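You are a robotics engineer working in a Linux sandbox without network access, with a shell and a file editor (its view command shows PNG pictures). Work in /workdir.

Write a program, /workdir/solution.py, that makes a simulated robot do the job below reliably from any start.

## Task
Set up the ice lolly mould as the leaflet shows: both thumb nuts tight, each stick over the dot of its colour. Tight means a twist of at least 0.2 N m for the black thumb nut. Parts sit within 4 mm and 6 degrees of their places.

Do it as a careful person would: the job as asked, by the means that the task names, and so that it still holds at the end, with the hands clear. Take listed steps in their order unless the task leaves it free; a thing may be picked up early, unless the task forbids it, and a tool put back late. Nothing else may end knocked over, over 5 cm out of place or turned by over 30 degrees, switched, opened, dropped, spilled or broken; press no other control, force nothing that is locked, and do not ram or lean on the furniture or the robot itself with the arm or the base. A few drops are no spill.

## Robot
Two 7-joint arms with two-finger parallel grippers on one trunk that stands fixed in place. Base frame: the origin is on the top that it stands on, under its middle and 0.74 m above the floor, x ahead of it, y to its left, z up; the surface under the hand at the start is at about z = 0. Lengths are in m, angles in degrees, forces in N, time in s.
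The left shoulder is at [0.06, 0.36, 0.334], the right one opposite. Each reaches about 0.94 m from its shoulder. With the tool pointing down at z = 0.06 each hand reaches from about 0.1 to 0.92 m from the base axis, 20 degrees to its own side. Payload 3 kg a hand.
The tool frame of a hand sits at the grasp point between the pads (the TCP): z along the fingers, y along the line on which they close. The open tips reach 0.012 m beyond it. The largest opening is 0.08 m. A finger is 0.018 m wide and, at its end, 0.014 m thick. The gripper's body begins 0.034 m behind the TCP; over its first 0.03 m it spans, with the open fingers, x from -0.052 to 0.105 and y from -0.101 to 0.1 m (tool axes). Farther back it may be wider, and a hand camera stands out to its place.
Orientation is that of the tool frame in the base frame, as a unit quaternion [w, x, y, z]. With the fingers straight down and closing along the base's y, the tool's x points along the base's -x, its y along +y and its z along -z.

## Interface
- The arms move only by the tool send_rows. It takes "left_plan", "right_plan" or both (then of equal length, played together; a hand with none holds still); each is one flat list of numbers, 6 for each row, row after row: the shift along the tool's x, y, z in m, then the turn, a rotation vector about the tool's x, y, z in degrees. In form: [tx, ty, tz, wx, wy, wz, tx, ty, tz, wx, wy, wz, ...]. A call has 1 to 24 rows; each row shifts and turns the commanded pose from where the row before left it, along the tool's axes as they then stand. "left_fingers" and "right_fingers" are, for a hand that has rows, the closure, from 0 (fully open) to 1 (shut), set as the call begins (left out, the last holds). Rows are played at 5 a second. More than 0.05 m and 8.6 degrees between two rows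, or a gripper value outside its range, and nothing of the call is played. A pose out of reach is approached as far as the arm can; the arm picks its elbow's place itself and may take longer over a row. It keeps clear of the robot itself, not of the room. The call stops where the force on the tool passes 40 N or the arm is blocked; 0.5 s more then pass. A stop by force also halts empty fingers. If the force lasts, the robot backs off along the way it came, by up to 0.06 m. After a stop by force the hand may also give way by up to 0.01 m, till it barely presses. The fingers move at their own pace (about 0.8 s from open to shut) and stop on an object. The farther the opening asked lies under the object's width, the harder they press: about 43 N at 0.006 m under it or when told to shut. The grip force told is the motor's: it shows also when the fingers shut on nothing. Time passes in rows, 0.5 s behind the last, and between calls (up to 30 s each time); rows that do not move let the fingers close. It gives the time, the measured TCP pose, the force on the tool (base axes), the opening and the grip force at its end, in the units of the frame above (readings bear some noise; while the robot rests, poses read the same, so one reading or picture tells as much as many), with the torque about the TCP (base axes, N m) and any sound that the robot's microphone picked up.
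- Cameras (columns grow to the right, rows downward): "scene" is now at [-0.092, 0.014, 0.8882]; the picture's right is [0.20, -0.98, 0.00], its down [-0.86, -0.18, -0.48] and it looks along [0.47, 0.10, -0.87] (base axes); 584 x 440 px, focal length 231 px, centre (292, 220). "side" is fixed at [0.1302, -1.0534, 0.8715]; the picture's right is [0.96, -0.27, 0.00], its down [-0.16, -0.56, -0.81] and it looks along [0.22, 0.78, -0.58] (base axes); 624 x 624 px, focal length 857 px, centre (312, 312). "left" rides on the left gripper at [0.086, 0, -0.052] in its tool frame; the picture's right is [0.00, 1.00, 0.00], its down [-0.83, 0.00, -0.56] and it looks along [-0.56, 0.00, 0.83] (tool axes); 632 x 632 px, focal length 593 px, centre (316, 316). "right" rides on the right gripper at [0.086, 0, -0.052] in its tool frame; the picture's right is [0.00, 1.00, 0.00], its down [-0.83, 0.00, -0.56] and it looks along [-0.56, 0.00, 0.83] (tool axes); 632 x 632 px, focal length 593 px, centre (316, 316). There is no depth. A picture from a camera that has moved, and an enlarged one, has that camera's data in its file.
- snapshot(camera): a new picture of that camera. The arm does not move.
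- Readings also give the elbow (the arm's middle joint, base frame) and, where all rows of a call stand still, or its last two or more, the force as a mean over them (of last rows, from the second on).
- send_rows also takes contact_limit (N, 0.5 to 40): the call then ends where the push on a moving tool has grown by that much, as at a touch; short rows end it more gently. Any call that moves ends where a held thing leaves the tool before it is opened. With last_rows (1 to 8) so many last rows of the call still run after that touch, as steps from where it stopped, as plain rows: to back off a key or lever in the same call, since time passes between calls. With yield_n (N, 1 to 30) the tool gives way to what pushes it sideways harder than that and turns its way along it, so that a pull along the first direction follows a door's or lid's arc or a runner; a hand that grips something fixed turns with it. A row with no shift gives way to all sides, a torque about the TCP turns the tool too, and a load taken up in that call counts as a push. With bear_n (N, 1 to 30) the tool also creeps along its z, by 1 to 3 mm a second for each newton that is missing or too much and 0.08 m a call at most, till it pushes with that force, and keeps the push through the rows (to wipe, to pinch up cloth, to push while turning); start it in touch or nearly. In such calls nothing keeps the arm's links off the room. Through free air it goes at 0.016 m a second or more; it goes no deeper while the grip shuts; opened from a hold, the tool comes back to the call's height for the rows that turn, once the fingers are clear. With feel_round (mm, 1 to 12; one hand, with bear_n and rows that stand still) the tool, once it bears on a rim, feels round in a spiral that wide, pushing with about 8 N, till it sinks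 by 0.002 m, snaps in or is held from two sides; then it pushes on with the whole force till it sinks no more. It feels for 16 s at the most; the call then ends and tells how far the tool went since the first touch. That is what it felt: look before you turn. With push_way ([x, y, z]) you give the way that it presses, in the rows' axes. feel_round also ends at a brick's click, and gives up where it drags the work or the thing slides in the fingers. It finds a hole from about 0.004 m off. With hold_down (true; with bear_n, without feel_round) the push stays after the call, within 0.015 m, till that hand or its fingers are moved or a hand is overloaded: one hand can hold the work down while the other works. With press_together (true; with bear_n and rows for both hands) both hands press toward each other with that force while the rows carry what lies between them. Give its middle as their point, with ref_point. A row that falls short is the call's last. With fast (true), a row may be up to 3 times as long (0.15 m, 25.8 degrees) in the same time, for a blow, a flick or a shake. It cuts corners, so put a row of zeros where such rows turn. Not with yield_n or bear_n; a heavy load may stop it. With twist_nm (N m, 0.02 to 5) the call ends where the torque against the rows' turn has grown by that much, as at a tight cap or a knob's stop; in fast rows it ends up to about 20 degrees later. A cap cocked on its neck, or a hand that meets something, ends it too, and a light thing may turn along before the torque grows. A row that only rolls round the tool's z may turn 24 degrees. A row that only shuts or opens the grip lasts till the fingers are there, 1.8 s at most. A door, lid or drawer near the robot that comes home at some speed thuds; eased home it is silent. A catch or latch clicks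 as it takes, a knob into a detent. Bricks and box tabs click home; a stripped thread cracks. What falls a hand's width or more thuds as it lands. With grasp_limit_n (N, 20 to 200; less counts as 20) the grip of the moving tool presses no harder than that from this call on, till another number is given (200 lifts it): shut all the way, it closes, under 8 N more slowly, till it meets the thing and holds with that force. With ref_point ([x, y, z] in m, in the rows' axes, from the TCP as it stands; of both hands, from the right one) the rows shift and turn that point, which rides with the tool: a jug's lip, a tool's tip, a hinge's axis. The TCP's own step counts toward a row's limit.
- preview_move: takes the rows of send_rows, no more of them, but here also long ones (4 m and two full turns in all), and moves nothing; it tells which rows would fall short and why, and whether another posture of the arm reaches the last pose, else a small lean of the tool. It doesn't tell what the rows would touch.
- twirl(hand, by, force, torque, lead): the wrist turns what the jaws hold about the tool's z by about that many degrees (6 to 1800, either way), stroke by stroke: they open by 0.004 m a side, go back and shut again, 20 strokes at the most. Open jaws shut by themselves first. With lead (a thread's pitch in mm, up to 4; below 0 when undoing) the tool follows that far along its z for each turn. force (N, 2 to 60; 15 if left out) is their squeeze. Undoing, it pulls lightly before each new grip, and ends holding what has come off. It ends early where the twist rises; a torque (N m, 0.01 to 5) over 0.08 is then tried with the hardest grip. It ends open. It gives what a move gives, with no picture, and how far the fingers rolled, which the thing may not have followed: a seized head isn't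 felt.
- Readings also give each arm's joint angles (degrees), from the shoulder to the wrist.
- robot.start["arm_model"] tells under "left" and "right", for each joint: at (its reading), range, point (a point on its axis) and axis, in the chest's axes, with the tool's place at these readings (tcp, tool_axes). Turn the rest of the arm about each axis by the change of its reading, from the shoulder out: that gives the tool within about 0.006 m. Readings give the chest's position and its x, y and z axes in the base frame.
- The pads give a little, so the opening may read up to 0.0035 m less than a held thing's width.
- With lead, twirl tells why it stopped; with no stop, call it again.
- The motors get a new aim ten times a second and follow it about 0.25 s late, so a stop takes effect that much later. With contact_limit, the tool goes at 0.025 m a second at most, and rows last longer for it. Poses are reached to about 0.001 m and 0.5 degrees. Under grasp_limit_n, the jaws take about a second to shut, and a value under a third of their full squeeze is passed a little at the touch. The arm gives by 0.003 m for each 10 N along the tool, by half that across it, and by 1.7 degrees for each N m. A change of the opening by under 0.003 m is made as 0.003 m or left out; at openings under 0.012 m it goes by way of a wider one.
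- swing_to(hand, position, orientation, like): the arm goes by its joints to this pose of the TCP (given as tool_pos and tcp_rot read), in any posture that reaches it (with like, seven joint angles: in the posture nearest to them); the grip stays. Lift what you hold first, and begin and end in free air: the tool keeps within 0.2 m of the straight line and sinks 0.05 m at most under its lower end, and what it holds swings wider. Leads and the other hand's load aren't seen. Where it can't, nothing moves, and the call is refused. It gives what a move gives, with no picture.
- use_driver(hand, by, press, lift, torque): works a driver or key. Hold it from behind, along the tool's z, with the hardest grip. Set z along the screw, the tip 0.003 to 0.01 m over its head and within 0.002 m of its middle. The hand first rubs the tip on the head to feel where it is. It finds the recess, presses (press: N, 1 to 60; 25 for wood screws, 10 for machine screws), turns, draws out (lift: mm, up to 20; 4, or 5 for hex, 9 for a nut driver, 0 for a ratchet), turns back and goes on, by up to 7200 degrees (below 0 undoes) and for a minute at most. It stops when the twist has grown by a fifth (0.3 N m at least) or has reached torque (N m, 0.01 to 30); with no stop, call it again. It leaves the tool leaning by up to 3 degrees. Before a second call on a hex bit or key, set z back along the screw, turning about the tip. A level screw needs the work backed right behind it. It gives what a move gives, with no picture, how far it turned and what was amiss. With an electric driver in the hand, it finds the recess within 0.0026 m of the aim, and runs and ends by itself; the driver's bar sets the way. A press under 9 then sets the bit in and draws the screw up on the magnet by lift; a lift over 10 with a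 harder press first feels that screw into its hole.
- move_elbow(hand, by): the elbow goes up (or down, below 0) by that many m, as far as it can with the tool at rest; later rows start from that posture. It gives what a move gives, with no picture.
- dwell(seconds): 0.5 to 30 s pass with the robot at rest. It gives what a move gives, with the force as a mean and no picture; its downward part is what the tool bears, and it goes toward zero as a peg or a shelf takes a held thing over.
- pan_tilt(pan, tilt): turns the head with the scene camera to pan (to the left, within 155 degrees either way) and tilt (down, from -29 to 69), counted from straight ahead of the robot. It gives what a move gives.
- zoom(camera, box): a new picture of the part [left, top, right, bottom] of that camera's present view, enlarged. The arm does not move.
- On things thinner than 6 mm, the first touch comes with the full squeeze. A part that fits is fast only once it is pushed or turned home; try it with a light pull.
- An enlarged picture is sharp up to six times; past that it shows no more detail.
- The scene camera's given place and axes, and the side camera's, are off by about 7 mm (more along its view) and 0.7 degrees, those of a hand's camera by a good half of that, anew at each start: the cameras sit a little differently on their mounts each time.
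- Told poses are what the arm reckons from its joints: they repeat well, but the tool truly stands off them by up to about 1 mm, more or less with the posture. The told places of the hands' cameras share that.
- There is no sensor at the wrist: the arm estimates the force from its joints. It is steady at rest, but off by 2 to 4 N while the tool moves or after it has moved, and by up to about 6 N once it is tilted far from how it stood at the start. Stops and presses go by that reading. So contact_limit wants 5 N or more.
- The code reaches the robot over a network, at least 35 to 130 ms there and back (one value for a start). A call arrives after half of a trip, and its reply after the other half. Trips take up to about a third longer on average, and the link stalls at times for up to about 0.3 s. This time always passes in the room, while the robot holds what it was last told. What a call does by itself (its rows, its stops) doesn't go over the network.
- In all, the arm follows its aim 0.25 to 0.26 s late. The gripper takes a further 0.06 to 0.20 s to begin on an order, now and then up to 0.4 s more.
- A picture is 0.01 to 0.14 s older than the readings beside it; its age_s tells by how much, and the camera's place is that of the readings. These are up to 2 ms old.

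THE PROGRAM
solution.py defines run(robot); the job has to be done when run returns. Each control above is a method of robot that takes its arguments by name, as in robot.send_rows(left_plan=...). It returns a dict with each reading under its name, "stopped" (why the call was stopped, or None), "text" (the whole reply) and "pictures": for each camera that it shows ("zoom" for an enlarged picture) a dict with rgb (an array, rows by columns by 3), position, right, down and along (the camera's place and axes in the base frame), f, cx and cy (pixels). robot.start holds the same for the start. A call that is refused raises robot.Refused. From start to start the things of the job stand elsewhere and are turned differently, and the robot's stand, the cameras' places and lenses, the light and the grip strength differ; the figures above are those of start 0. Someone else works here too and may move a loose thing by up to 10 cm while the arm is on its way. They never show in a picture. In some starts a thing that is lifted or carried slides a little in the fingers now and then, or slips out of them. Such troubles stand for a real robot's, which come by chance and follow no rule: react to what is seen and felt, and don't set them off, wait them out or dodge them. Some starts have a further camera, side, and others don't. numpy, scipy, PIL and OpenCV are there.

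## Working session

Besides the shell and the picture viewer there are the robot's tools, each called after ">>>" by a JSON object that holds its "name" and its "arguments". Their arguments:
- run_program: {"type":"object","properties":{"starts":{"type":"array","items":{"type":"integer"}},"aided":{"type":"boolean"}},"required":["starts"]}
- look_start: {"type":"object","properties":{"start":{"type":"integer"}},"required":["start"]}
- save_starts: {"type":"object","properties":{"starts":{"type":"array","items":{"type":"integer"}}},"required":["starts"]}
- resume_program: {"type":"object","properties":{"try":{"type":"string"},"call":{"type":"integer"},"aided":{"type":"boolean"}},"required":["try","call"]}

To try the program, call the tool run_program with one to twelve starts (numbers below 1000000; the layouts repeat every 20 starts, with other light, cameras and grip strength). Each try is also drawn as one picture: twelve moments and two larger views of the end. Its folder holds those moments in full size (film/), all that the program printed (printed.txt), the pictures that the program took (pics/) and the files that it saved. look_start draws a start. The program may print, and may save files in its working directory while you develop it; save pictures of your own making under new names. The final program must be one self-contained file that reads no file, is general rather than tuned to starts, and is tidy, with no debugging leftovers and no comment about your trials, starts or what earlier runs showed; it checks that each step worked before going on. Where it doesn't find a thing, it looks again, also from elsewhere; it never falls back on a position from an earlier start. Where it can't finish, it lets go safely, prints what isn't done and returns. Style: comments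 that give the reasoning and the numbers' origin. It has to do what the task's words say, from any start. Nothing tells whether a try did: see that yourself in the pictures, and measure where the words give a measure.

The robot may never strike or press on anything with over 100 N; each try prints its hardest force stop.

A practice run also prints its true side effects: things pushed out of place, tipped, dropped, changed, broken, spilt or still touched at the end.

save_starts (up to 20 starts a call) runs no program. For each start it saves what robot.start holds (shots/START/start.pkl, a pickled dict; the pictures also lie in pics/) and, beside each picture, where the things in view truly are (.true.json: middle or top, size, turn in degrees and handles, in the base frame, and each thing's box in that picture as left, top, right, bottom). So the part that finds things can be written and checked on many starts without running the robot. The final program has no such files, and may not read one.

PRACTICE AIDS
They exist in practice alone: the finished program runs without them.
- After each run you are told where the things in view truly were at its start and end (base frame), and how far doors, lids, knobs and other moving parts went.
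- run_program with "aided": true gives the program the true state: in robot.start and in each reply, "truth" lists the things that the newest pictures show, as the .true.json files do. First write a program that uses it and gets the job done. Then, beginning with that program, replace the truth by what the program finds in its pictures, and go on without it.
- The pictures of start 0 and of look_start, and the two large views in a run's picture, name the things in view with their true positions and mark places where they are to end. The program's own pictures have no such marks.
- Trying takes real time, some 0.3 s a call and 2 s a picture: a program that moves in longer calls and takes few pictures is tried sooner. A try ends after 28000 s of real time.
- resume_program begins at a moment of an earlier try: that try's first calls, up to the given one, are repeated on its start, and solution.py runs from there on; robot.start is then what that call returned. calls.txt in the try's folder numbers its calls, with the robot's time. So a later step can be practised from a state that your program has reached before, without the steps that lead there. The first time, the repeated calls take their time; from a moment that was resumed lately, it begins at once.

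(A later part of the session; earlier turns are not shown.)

```bash
cd /workdir && S=500 C=3 ./pn 028_start85 = 128 145 157; for n in 128 145 154 157 167 175; do cat runs/028_start85/pics/${n}_right.json | cut -c1-150; echo; done; sed -n '118,135p' runs/028_start85/calls.txt | tr '\n' ';'; grep -h "^PLAN cup" runs/027_start65/log.txt | cut -c1-110
```

```text
3
{"position": [0.266, 0.1564, 0.2126], "right": [0.1306, -0.9914, 0.0001], "down": [-0.8184, -0.1076, 0.5646], "along": [-0.5597, -0.0738, -0.8254], "f

{"position": [0.3493, 0.3364, 0.1549], "right": [-0.346, -0.9382, 0.0003], "down": [-0.6728, 0.2484, 0.6969], "along": [-0.6539, 0.241, -0.7173], "f":

{"position": [0.2498, 0.154, 0.2704], "right": [0.129, -0.9917, -0.0008], "down": [-0.7125, -0.0932, 0.6954], "along": [-0.6897, -0.0892, -0.7186], "f

{"position": [0.2386, 0.1527, 0.1983], "right": [0.1291, -0.9916, -0.0007], "down": [-0.7123, -0.0932, 0.6956], "along": [-0.6899, -0.0894, -0.7184], 

{"position": [0.2368, 0.1506, 0.1974], "right": [0.1288, -0.9916, 0.0008], "down": [-0.7073, -0.0913, 0.701], "along": [-0.6951, -0.0908, -0.7131], "f

{"position": [0.2413, 0.1539, 0.1972], "right": [0.1284, -0.9917, 0.0006], "down": [-0.7074, -0.0912, 0.7009], "along": [-0.6952, -0.0904, -0.7132], "

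118 203.1 s send_rows;119 203.9 s send_rows;120 203.9 s snapshot;121 206.4 s send_rows;122 208.1 s send_rows;123 209.3 s send_rows;124 210.9 s send_rows;125 213.7 s swing_to;126 214.8 s send_rows;127 215.6 s send_rows;128 215.7 s snapshot;129 217.3 s send_rows;130 218.1 s send_rows;131 218.2 s snapshot;132 220.0 s send_rows;133 221.0 s send_rows;134 222.0 s send_rows;135 223.2 s send_rows;PLAN cup right 0.1 0.0 0 0 2 (0.0 0.0 -11.0 y0.0 t0.0) (466.0 212.6 81.9 y57.1 t0.0)
PLAN cup right 0.6 0.0 0 0 3 (0.0 0.0 -11.0 y0.0 t0.0) (356.0 332.1 82.0 y60.1 t0.0)
PLAN cup left 2.1 1.8 20 0 5 (0.0 0.0 -11.0 y0.0 t0.0) (307.0 528.1 86.0 y89.8 t0.0)
PLAN cup right 1.5 0.9 -10 0 1 (0.0 0.0 -11.0 y0.0 t0.0) (262.4 369.7 81.8 y159.7 t0.0)
PLAN cup left 1.7 2.5 25 0 4 (0.0 0.0 -11.0 y0.0 t0.0) (321.0 686.9 82.0 y12.3 t0.0)
PLAN cup left 7.7 6.7 40 0 0 (0.0 0.0 -11.0 y0.0 t0.0) (152.7 485.5 82.0 y104.7 t0.0)
PLAN cup right 1.3 2.2 20 0 0 (0.0 0.0 -11.0 y0.0 t0.0) (240.0 70.0 82.0 y90.0 t0.0)
```

View /workdir/v/a.png

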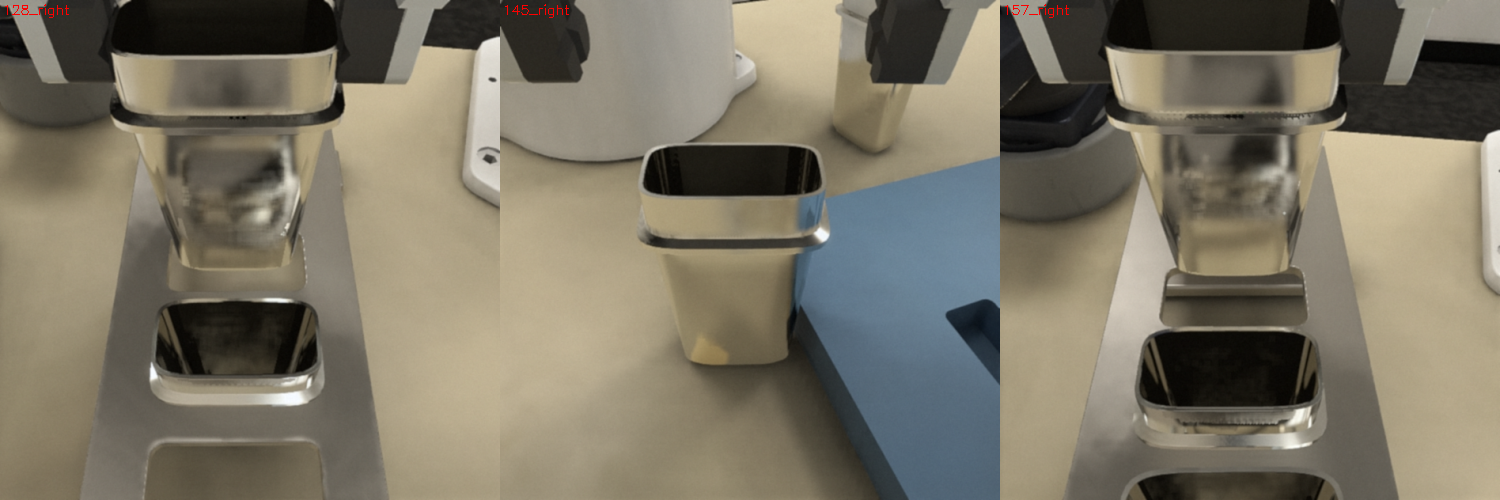

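```bash
cd /workdir; ls runs/028_start92/pics | grep png | sort -n | tail -130 | tr '\n' ' ' | sed 's/_\(.\)[a-z]*.png/\1/g'; S=200 C=8 ./pn 028_start92 440 600
```

```text
088r 092r 100r 106r 109r 118r 122r 130r 138l 141l 150l 154l 161l 166l 169l 180l 183l 187l 192r 195r 199r 205l 208l 212l 217l 220l 227l 230l 238l 255r 264l 267l 275l 279l 292r 295r 302r 305r 312r 326l 329l 332l 337l 340l 348l 351l 362r 365r 368r 373r 376r 384r 387r 396r 399r 407r 410r 417r 427l 430l 440l 443l 446l 453l 458l 461l 471l 474l 477l 482r 486r 489r 495l 499l 504l 508l 511l 518l 521l 524l 527l 533l 537l 561l 590l 611l 628l 636r 639r 646r 649r 655r 658r 665r 668r 671r 675r 678r 685r 688r 691r 694r 697r 700r 707r 710r 713r 716r 719r 726r 730r 733r 736r 739r 746r 749r 752r 755r 758r 765r 768r 771r 774r 777r 785r 788r 791r 794r 797r 804r 25
```

View /workdir/v/a.png

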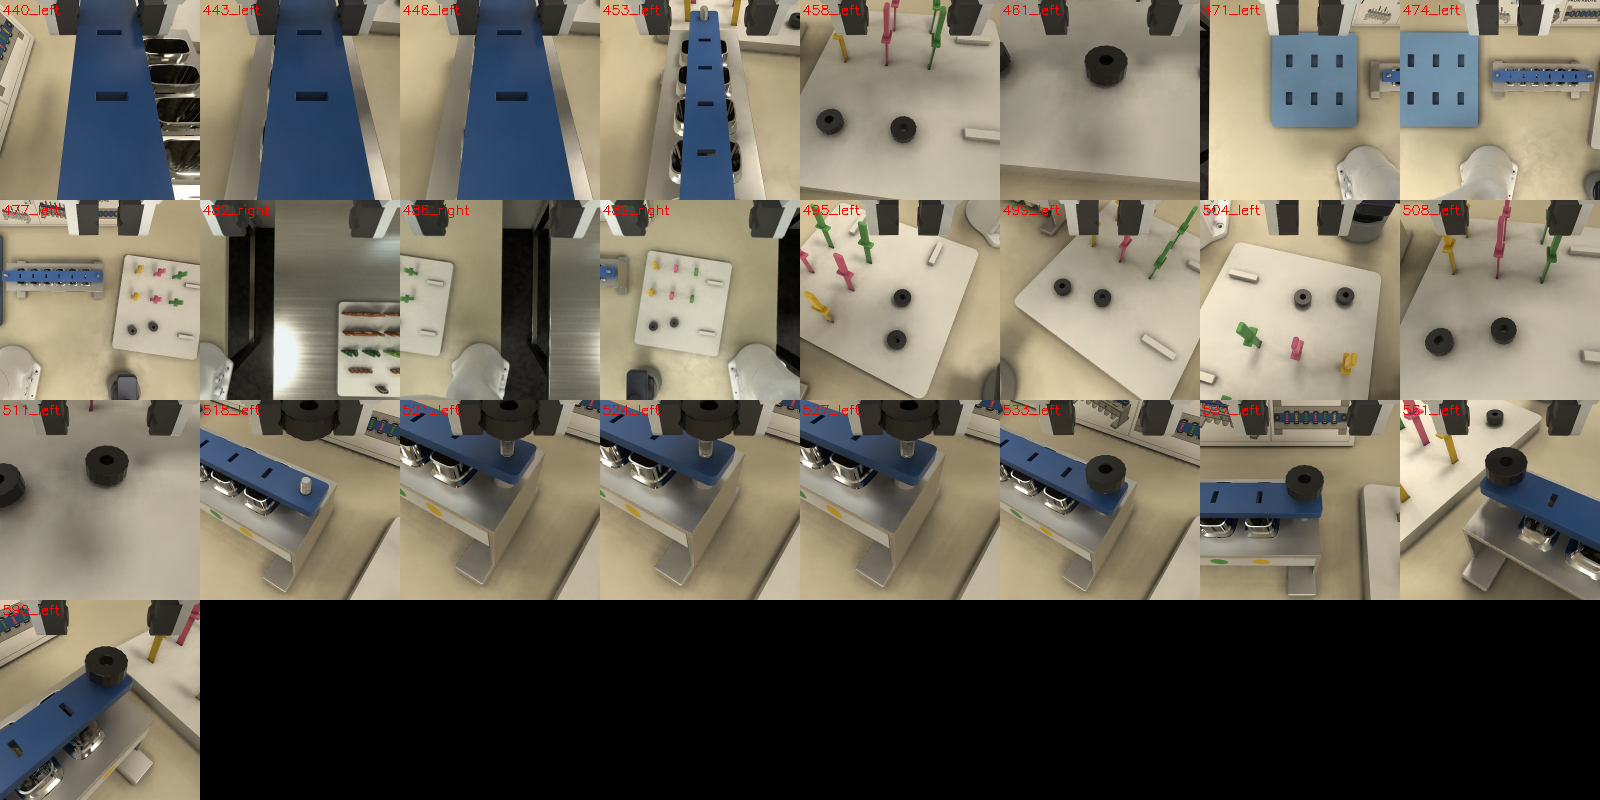

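```bash
cd /workdir && S=320 C=5 ./pn 028_start92 = 639 646 649 655 658 675 678 794 797 804
```

```text
10
```

View /workdir/v/a.png

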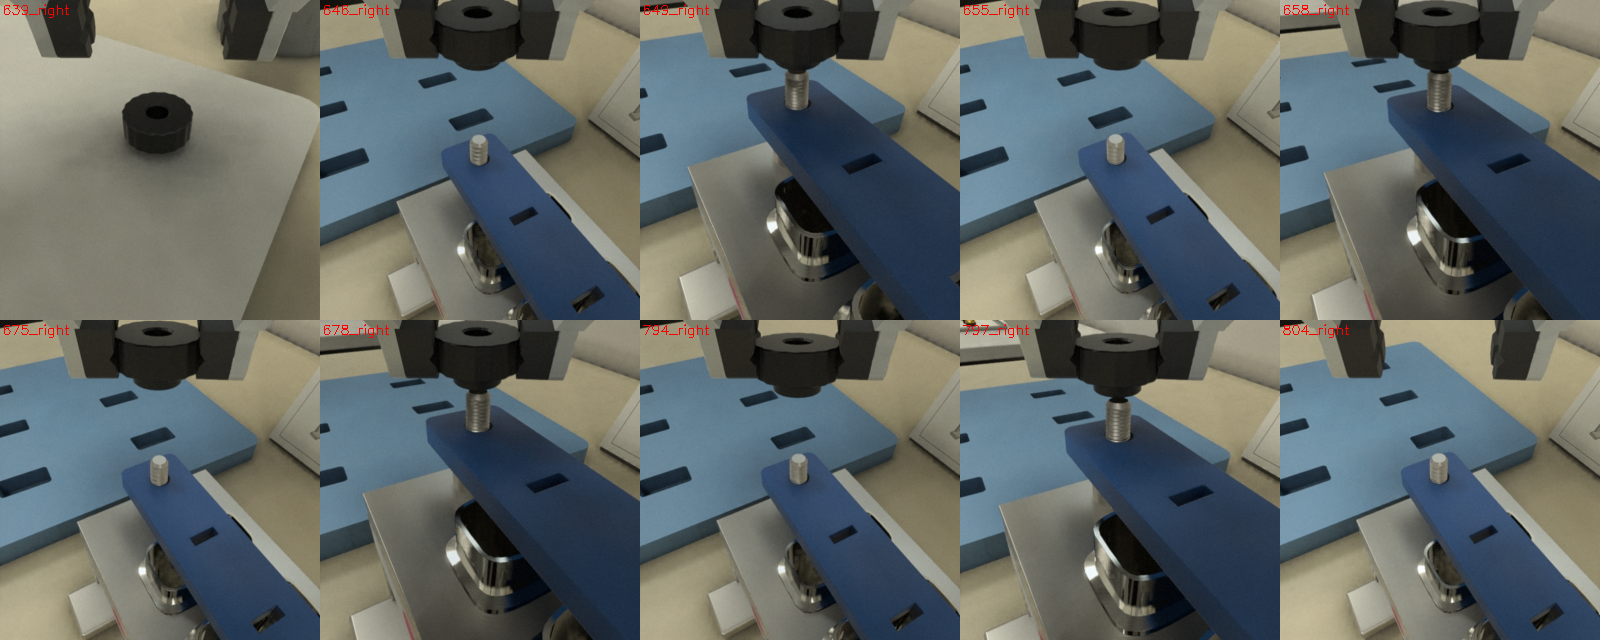

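```bash
cd /workdir; ls runs/028_start95/pics | grep png | sort -n | tail -90 | tr '\n' ' ' | sed 's/_\(.\)[a-z]*.png/\1/g'; echo; ls runs/028_start81/pics | grep png | sort -n | tail -36 | tr '\n' ' ' | sed 's/_\(.\)[a-z]*.png/\1/g'
```

```text
424r 427r 436r 439r 445r 452l 476l 505l 524l 536l 542r 545r 552r 555r 562r 566r 569r 577r 580r 583r 590r 594r 597r 604r 607r 610r 613r 620r 624r 627r 635r 638r 641r 644r 651r 655r 658r 666r 669r 676r 681r 684r 692r 695r 698r 701r 704r 711r 716l 719l 722l 727r 731r 734r 739l 742l 745l 750r 753r 756r 762l 765l 768l 773r 776r 779r 784l 787l 790l 795r 798r 801r 807l 810l 813l 818r 821r 824r 829l 832l 835l 840r 843r 846r 852l 855l 858l 863r 866r 869r 
665r 669r 672r 679r 682r 685r 693r 697r 700r 707r 710r 713r 716r 723r 735r 739r 742r 750r 753r 756r 759r 762r 769r 774l 777l 780l 786r 789r 792r 797r 800r 807r 810r 817r 820r 823r 
```

```bash
cd /workdir && S=260 C=6 ./pn 028_start95 = 711 716 719 722 727 731 734 11 14 17 20 21 22 23 24 25 26 27 28 29 30 31 && cp v/a.png v/b.png;  S=260 C=6 ./pn 028_start81 = 769 786 789 792 797 800; python -c "
import cv2,numpy as np
cv2.imwrite('v/a.png',np.vstack([cv2.imread('v/b.png'),cv2.imread('v/a.png')]))"
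```

```text
9
6
```

View /workdir/v/a.png

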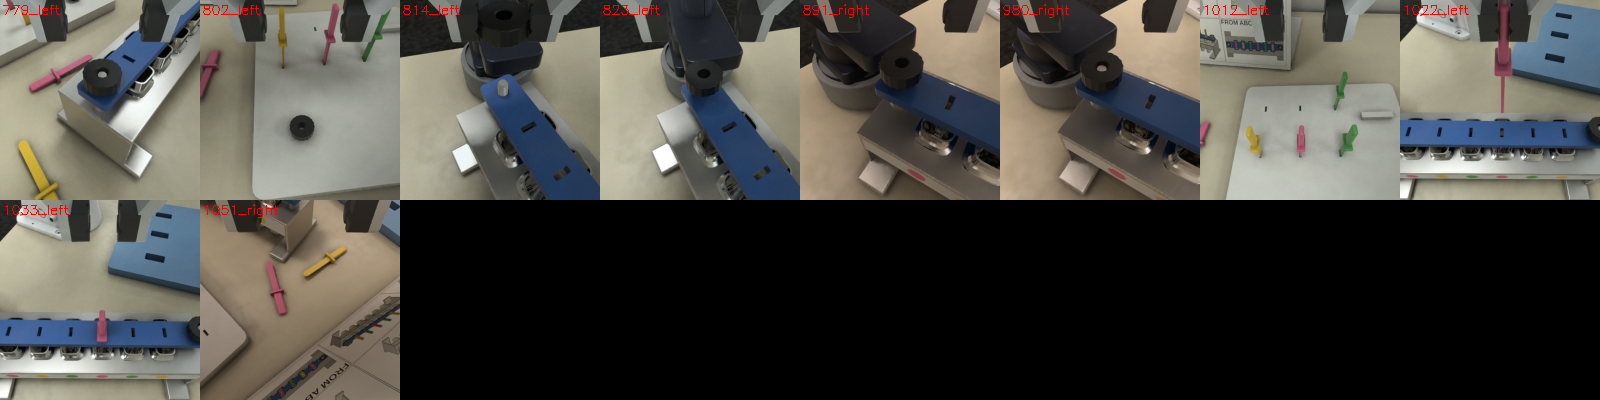

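```bash
cd /workdir; ls runs/028_start83/pics | grep png | sort -n | sed -n '125,300p' | tr '\n' ' ' | sed 's/_\(.\)[a-z]*.png/\1/g'; S=200 C=8 ./pn 028_start83 760 1060 2
```

```text
664l 667l 675l 680l 683l 692l 695l 701l 705l 727l 757l 779l 796l 802l 805l 814l 817l 823l 832r 891r 921r 980r 1003r 1012l 1015l 1022l 1025l 1033l 1048r 1051r 1054r 1061l 1064l 1071l 1074l 1084r 1087r 1091r 1109r 1112r 1115r 1119r 1122r 1129r 1132r 1139r 1142r 1145r 1156r 1159r 1162r 1166r 1169r 1176r 1179r 1186r 1189r 1192r 1211r 1214r 1217r 1227l 1230l 1237l 1240l 1251r 1254r 1257r 1276r 1279r 1282r 1292l 1295l 1305l 1308l 1311l 1316r 1319r 1322r 1325r 1328r 1331r 1350r 1353r 1356r 1361r 1364r 1371r 1374r 1381r 1384r 1387r 1397r 1400r 1403r 1407r 1410r 1417r 1420r 1427r 1430r 1433r 1443r 1446r 1450r 1459l 1462l 1469l 1472l 1483r 1486r 1489r 1508r 1511r 1514r 1518r 1521r 1528r 1532r 1539r 1542r 1545r 1562r 1565r 1568r 1572r 1575r 1582r 1585r 1592r 1595r 1598r 1618r 1621r 1624r 1628r 1631r 1638r 1641r 1648r 1651r 1654r 1664r 1667r 1670r 1674r 1677r 1684r 1687r 1694r 1697r 1700r 1710r 1713r 1717r 1721r 1724r 1731r 1734r 1741r 1744r 1747r 1757r 1760r 1763r 1767r 1770r 1777r 1780r 1787r 1790r 1793r 1812r 1815r 1819r 1823r 10
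```

View /workdir/v/a.png

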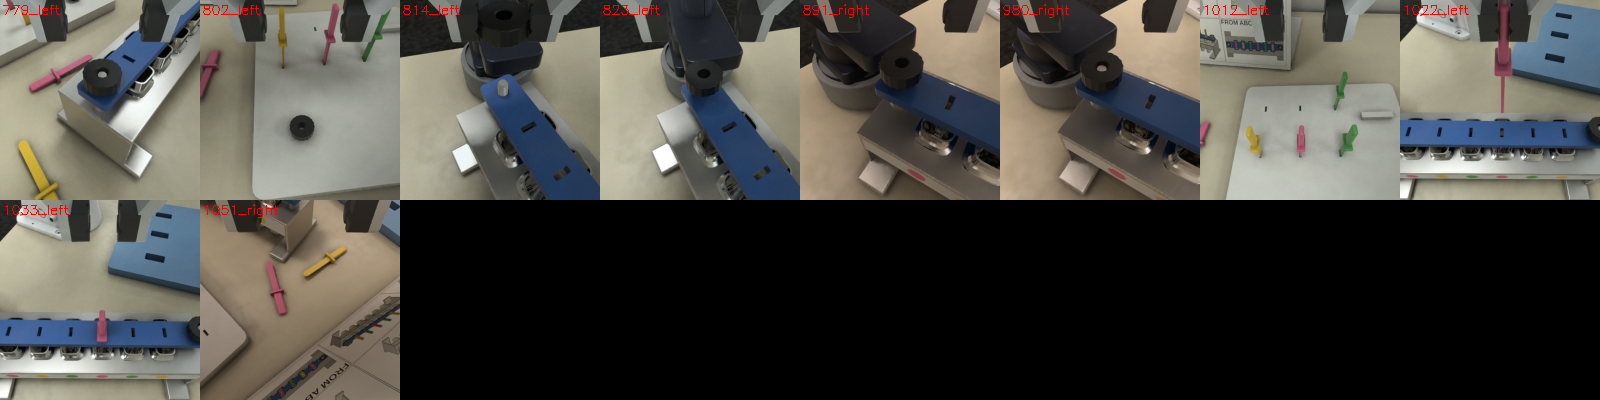

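```bash
cd /workdir && S=200 C=8 ./pn 028_start83 200 640 3; cp v/a.png v/b.png; S=200 C=8 ./pn 028_start83 1061 1217 2;  python -c "
import cv2,numpy as np
cv2.imwrite('v/a.png',np.vstack([cv2.imread('v/b.png'),cv2.imread('v/a.png')]))"
```

```text
26
15
```

View /workdir/v/a.png

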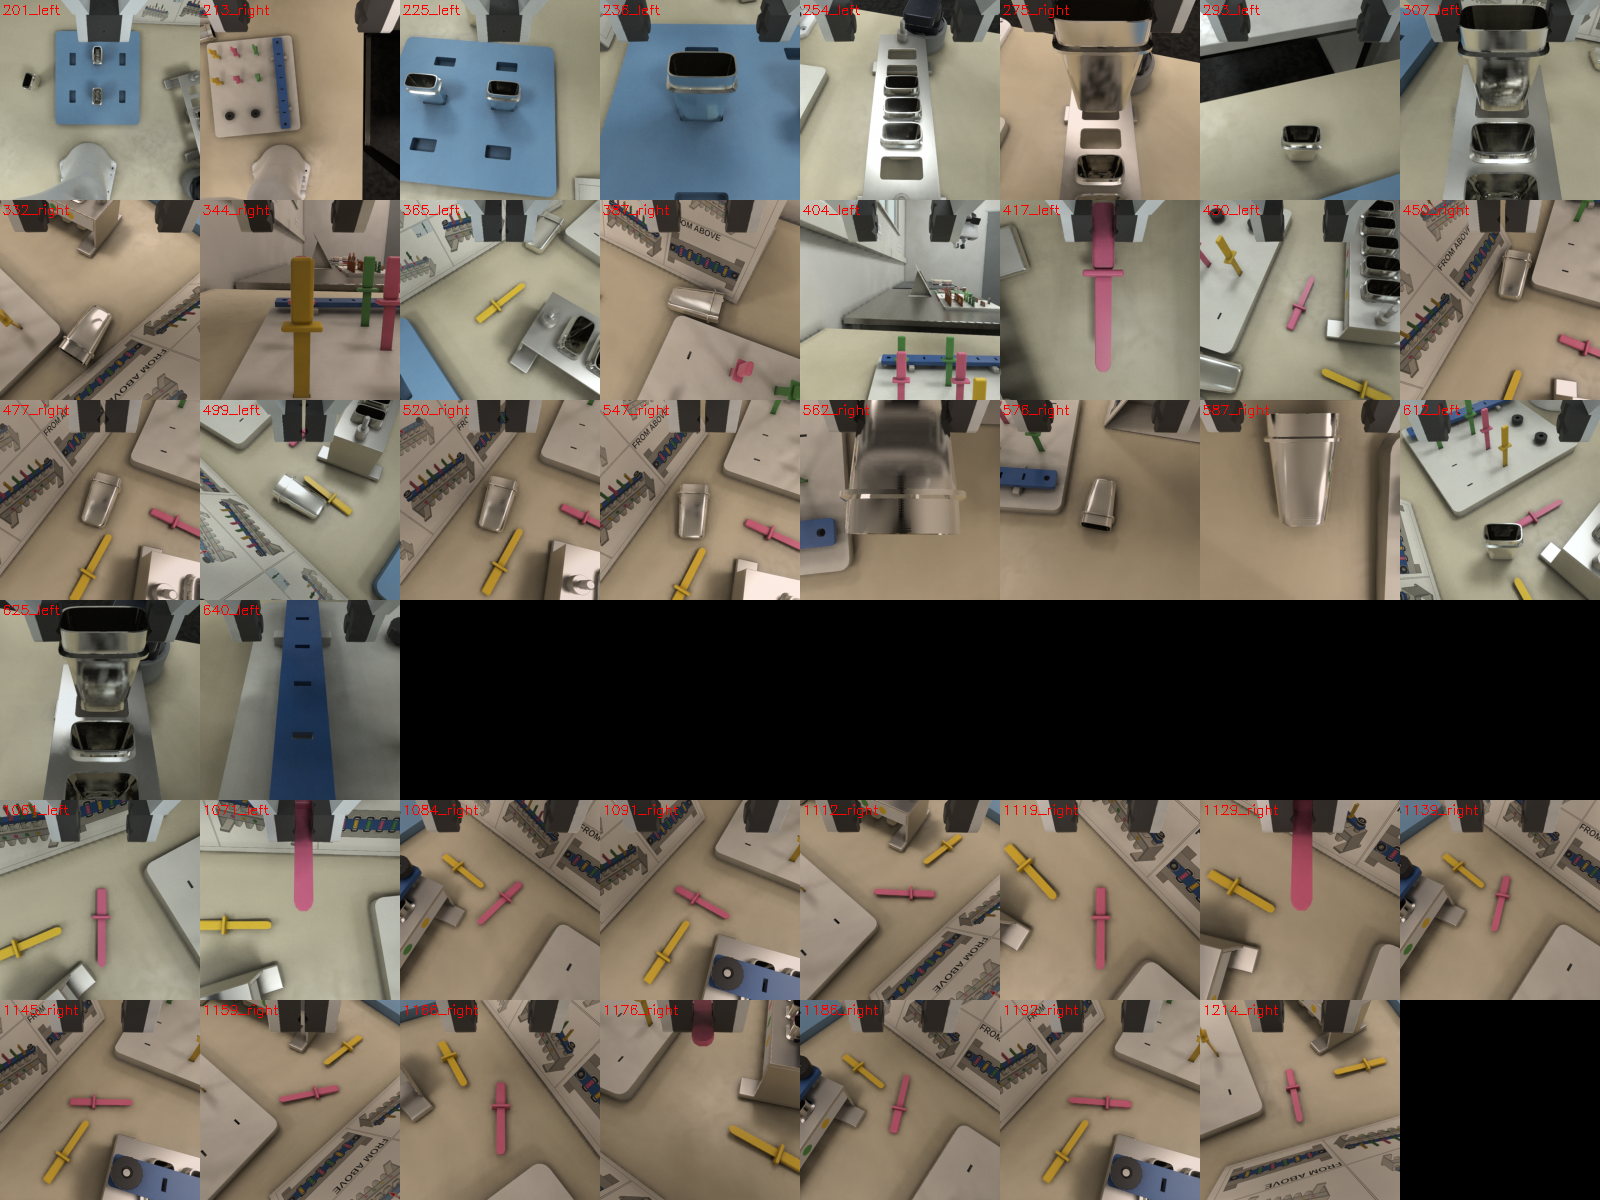

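```bash
cd /workdir; S=200 C=8 ./pn 028_start99 200 950 5
```

```text
29
```

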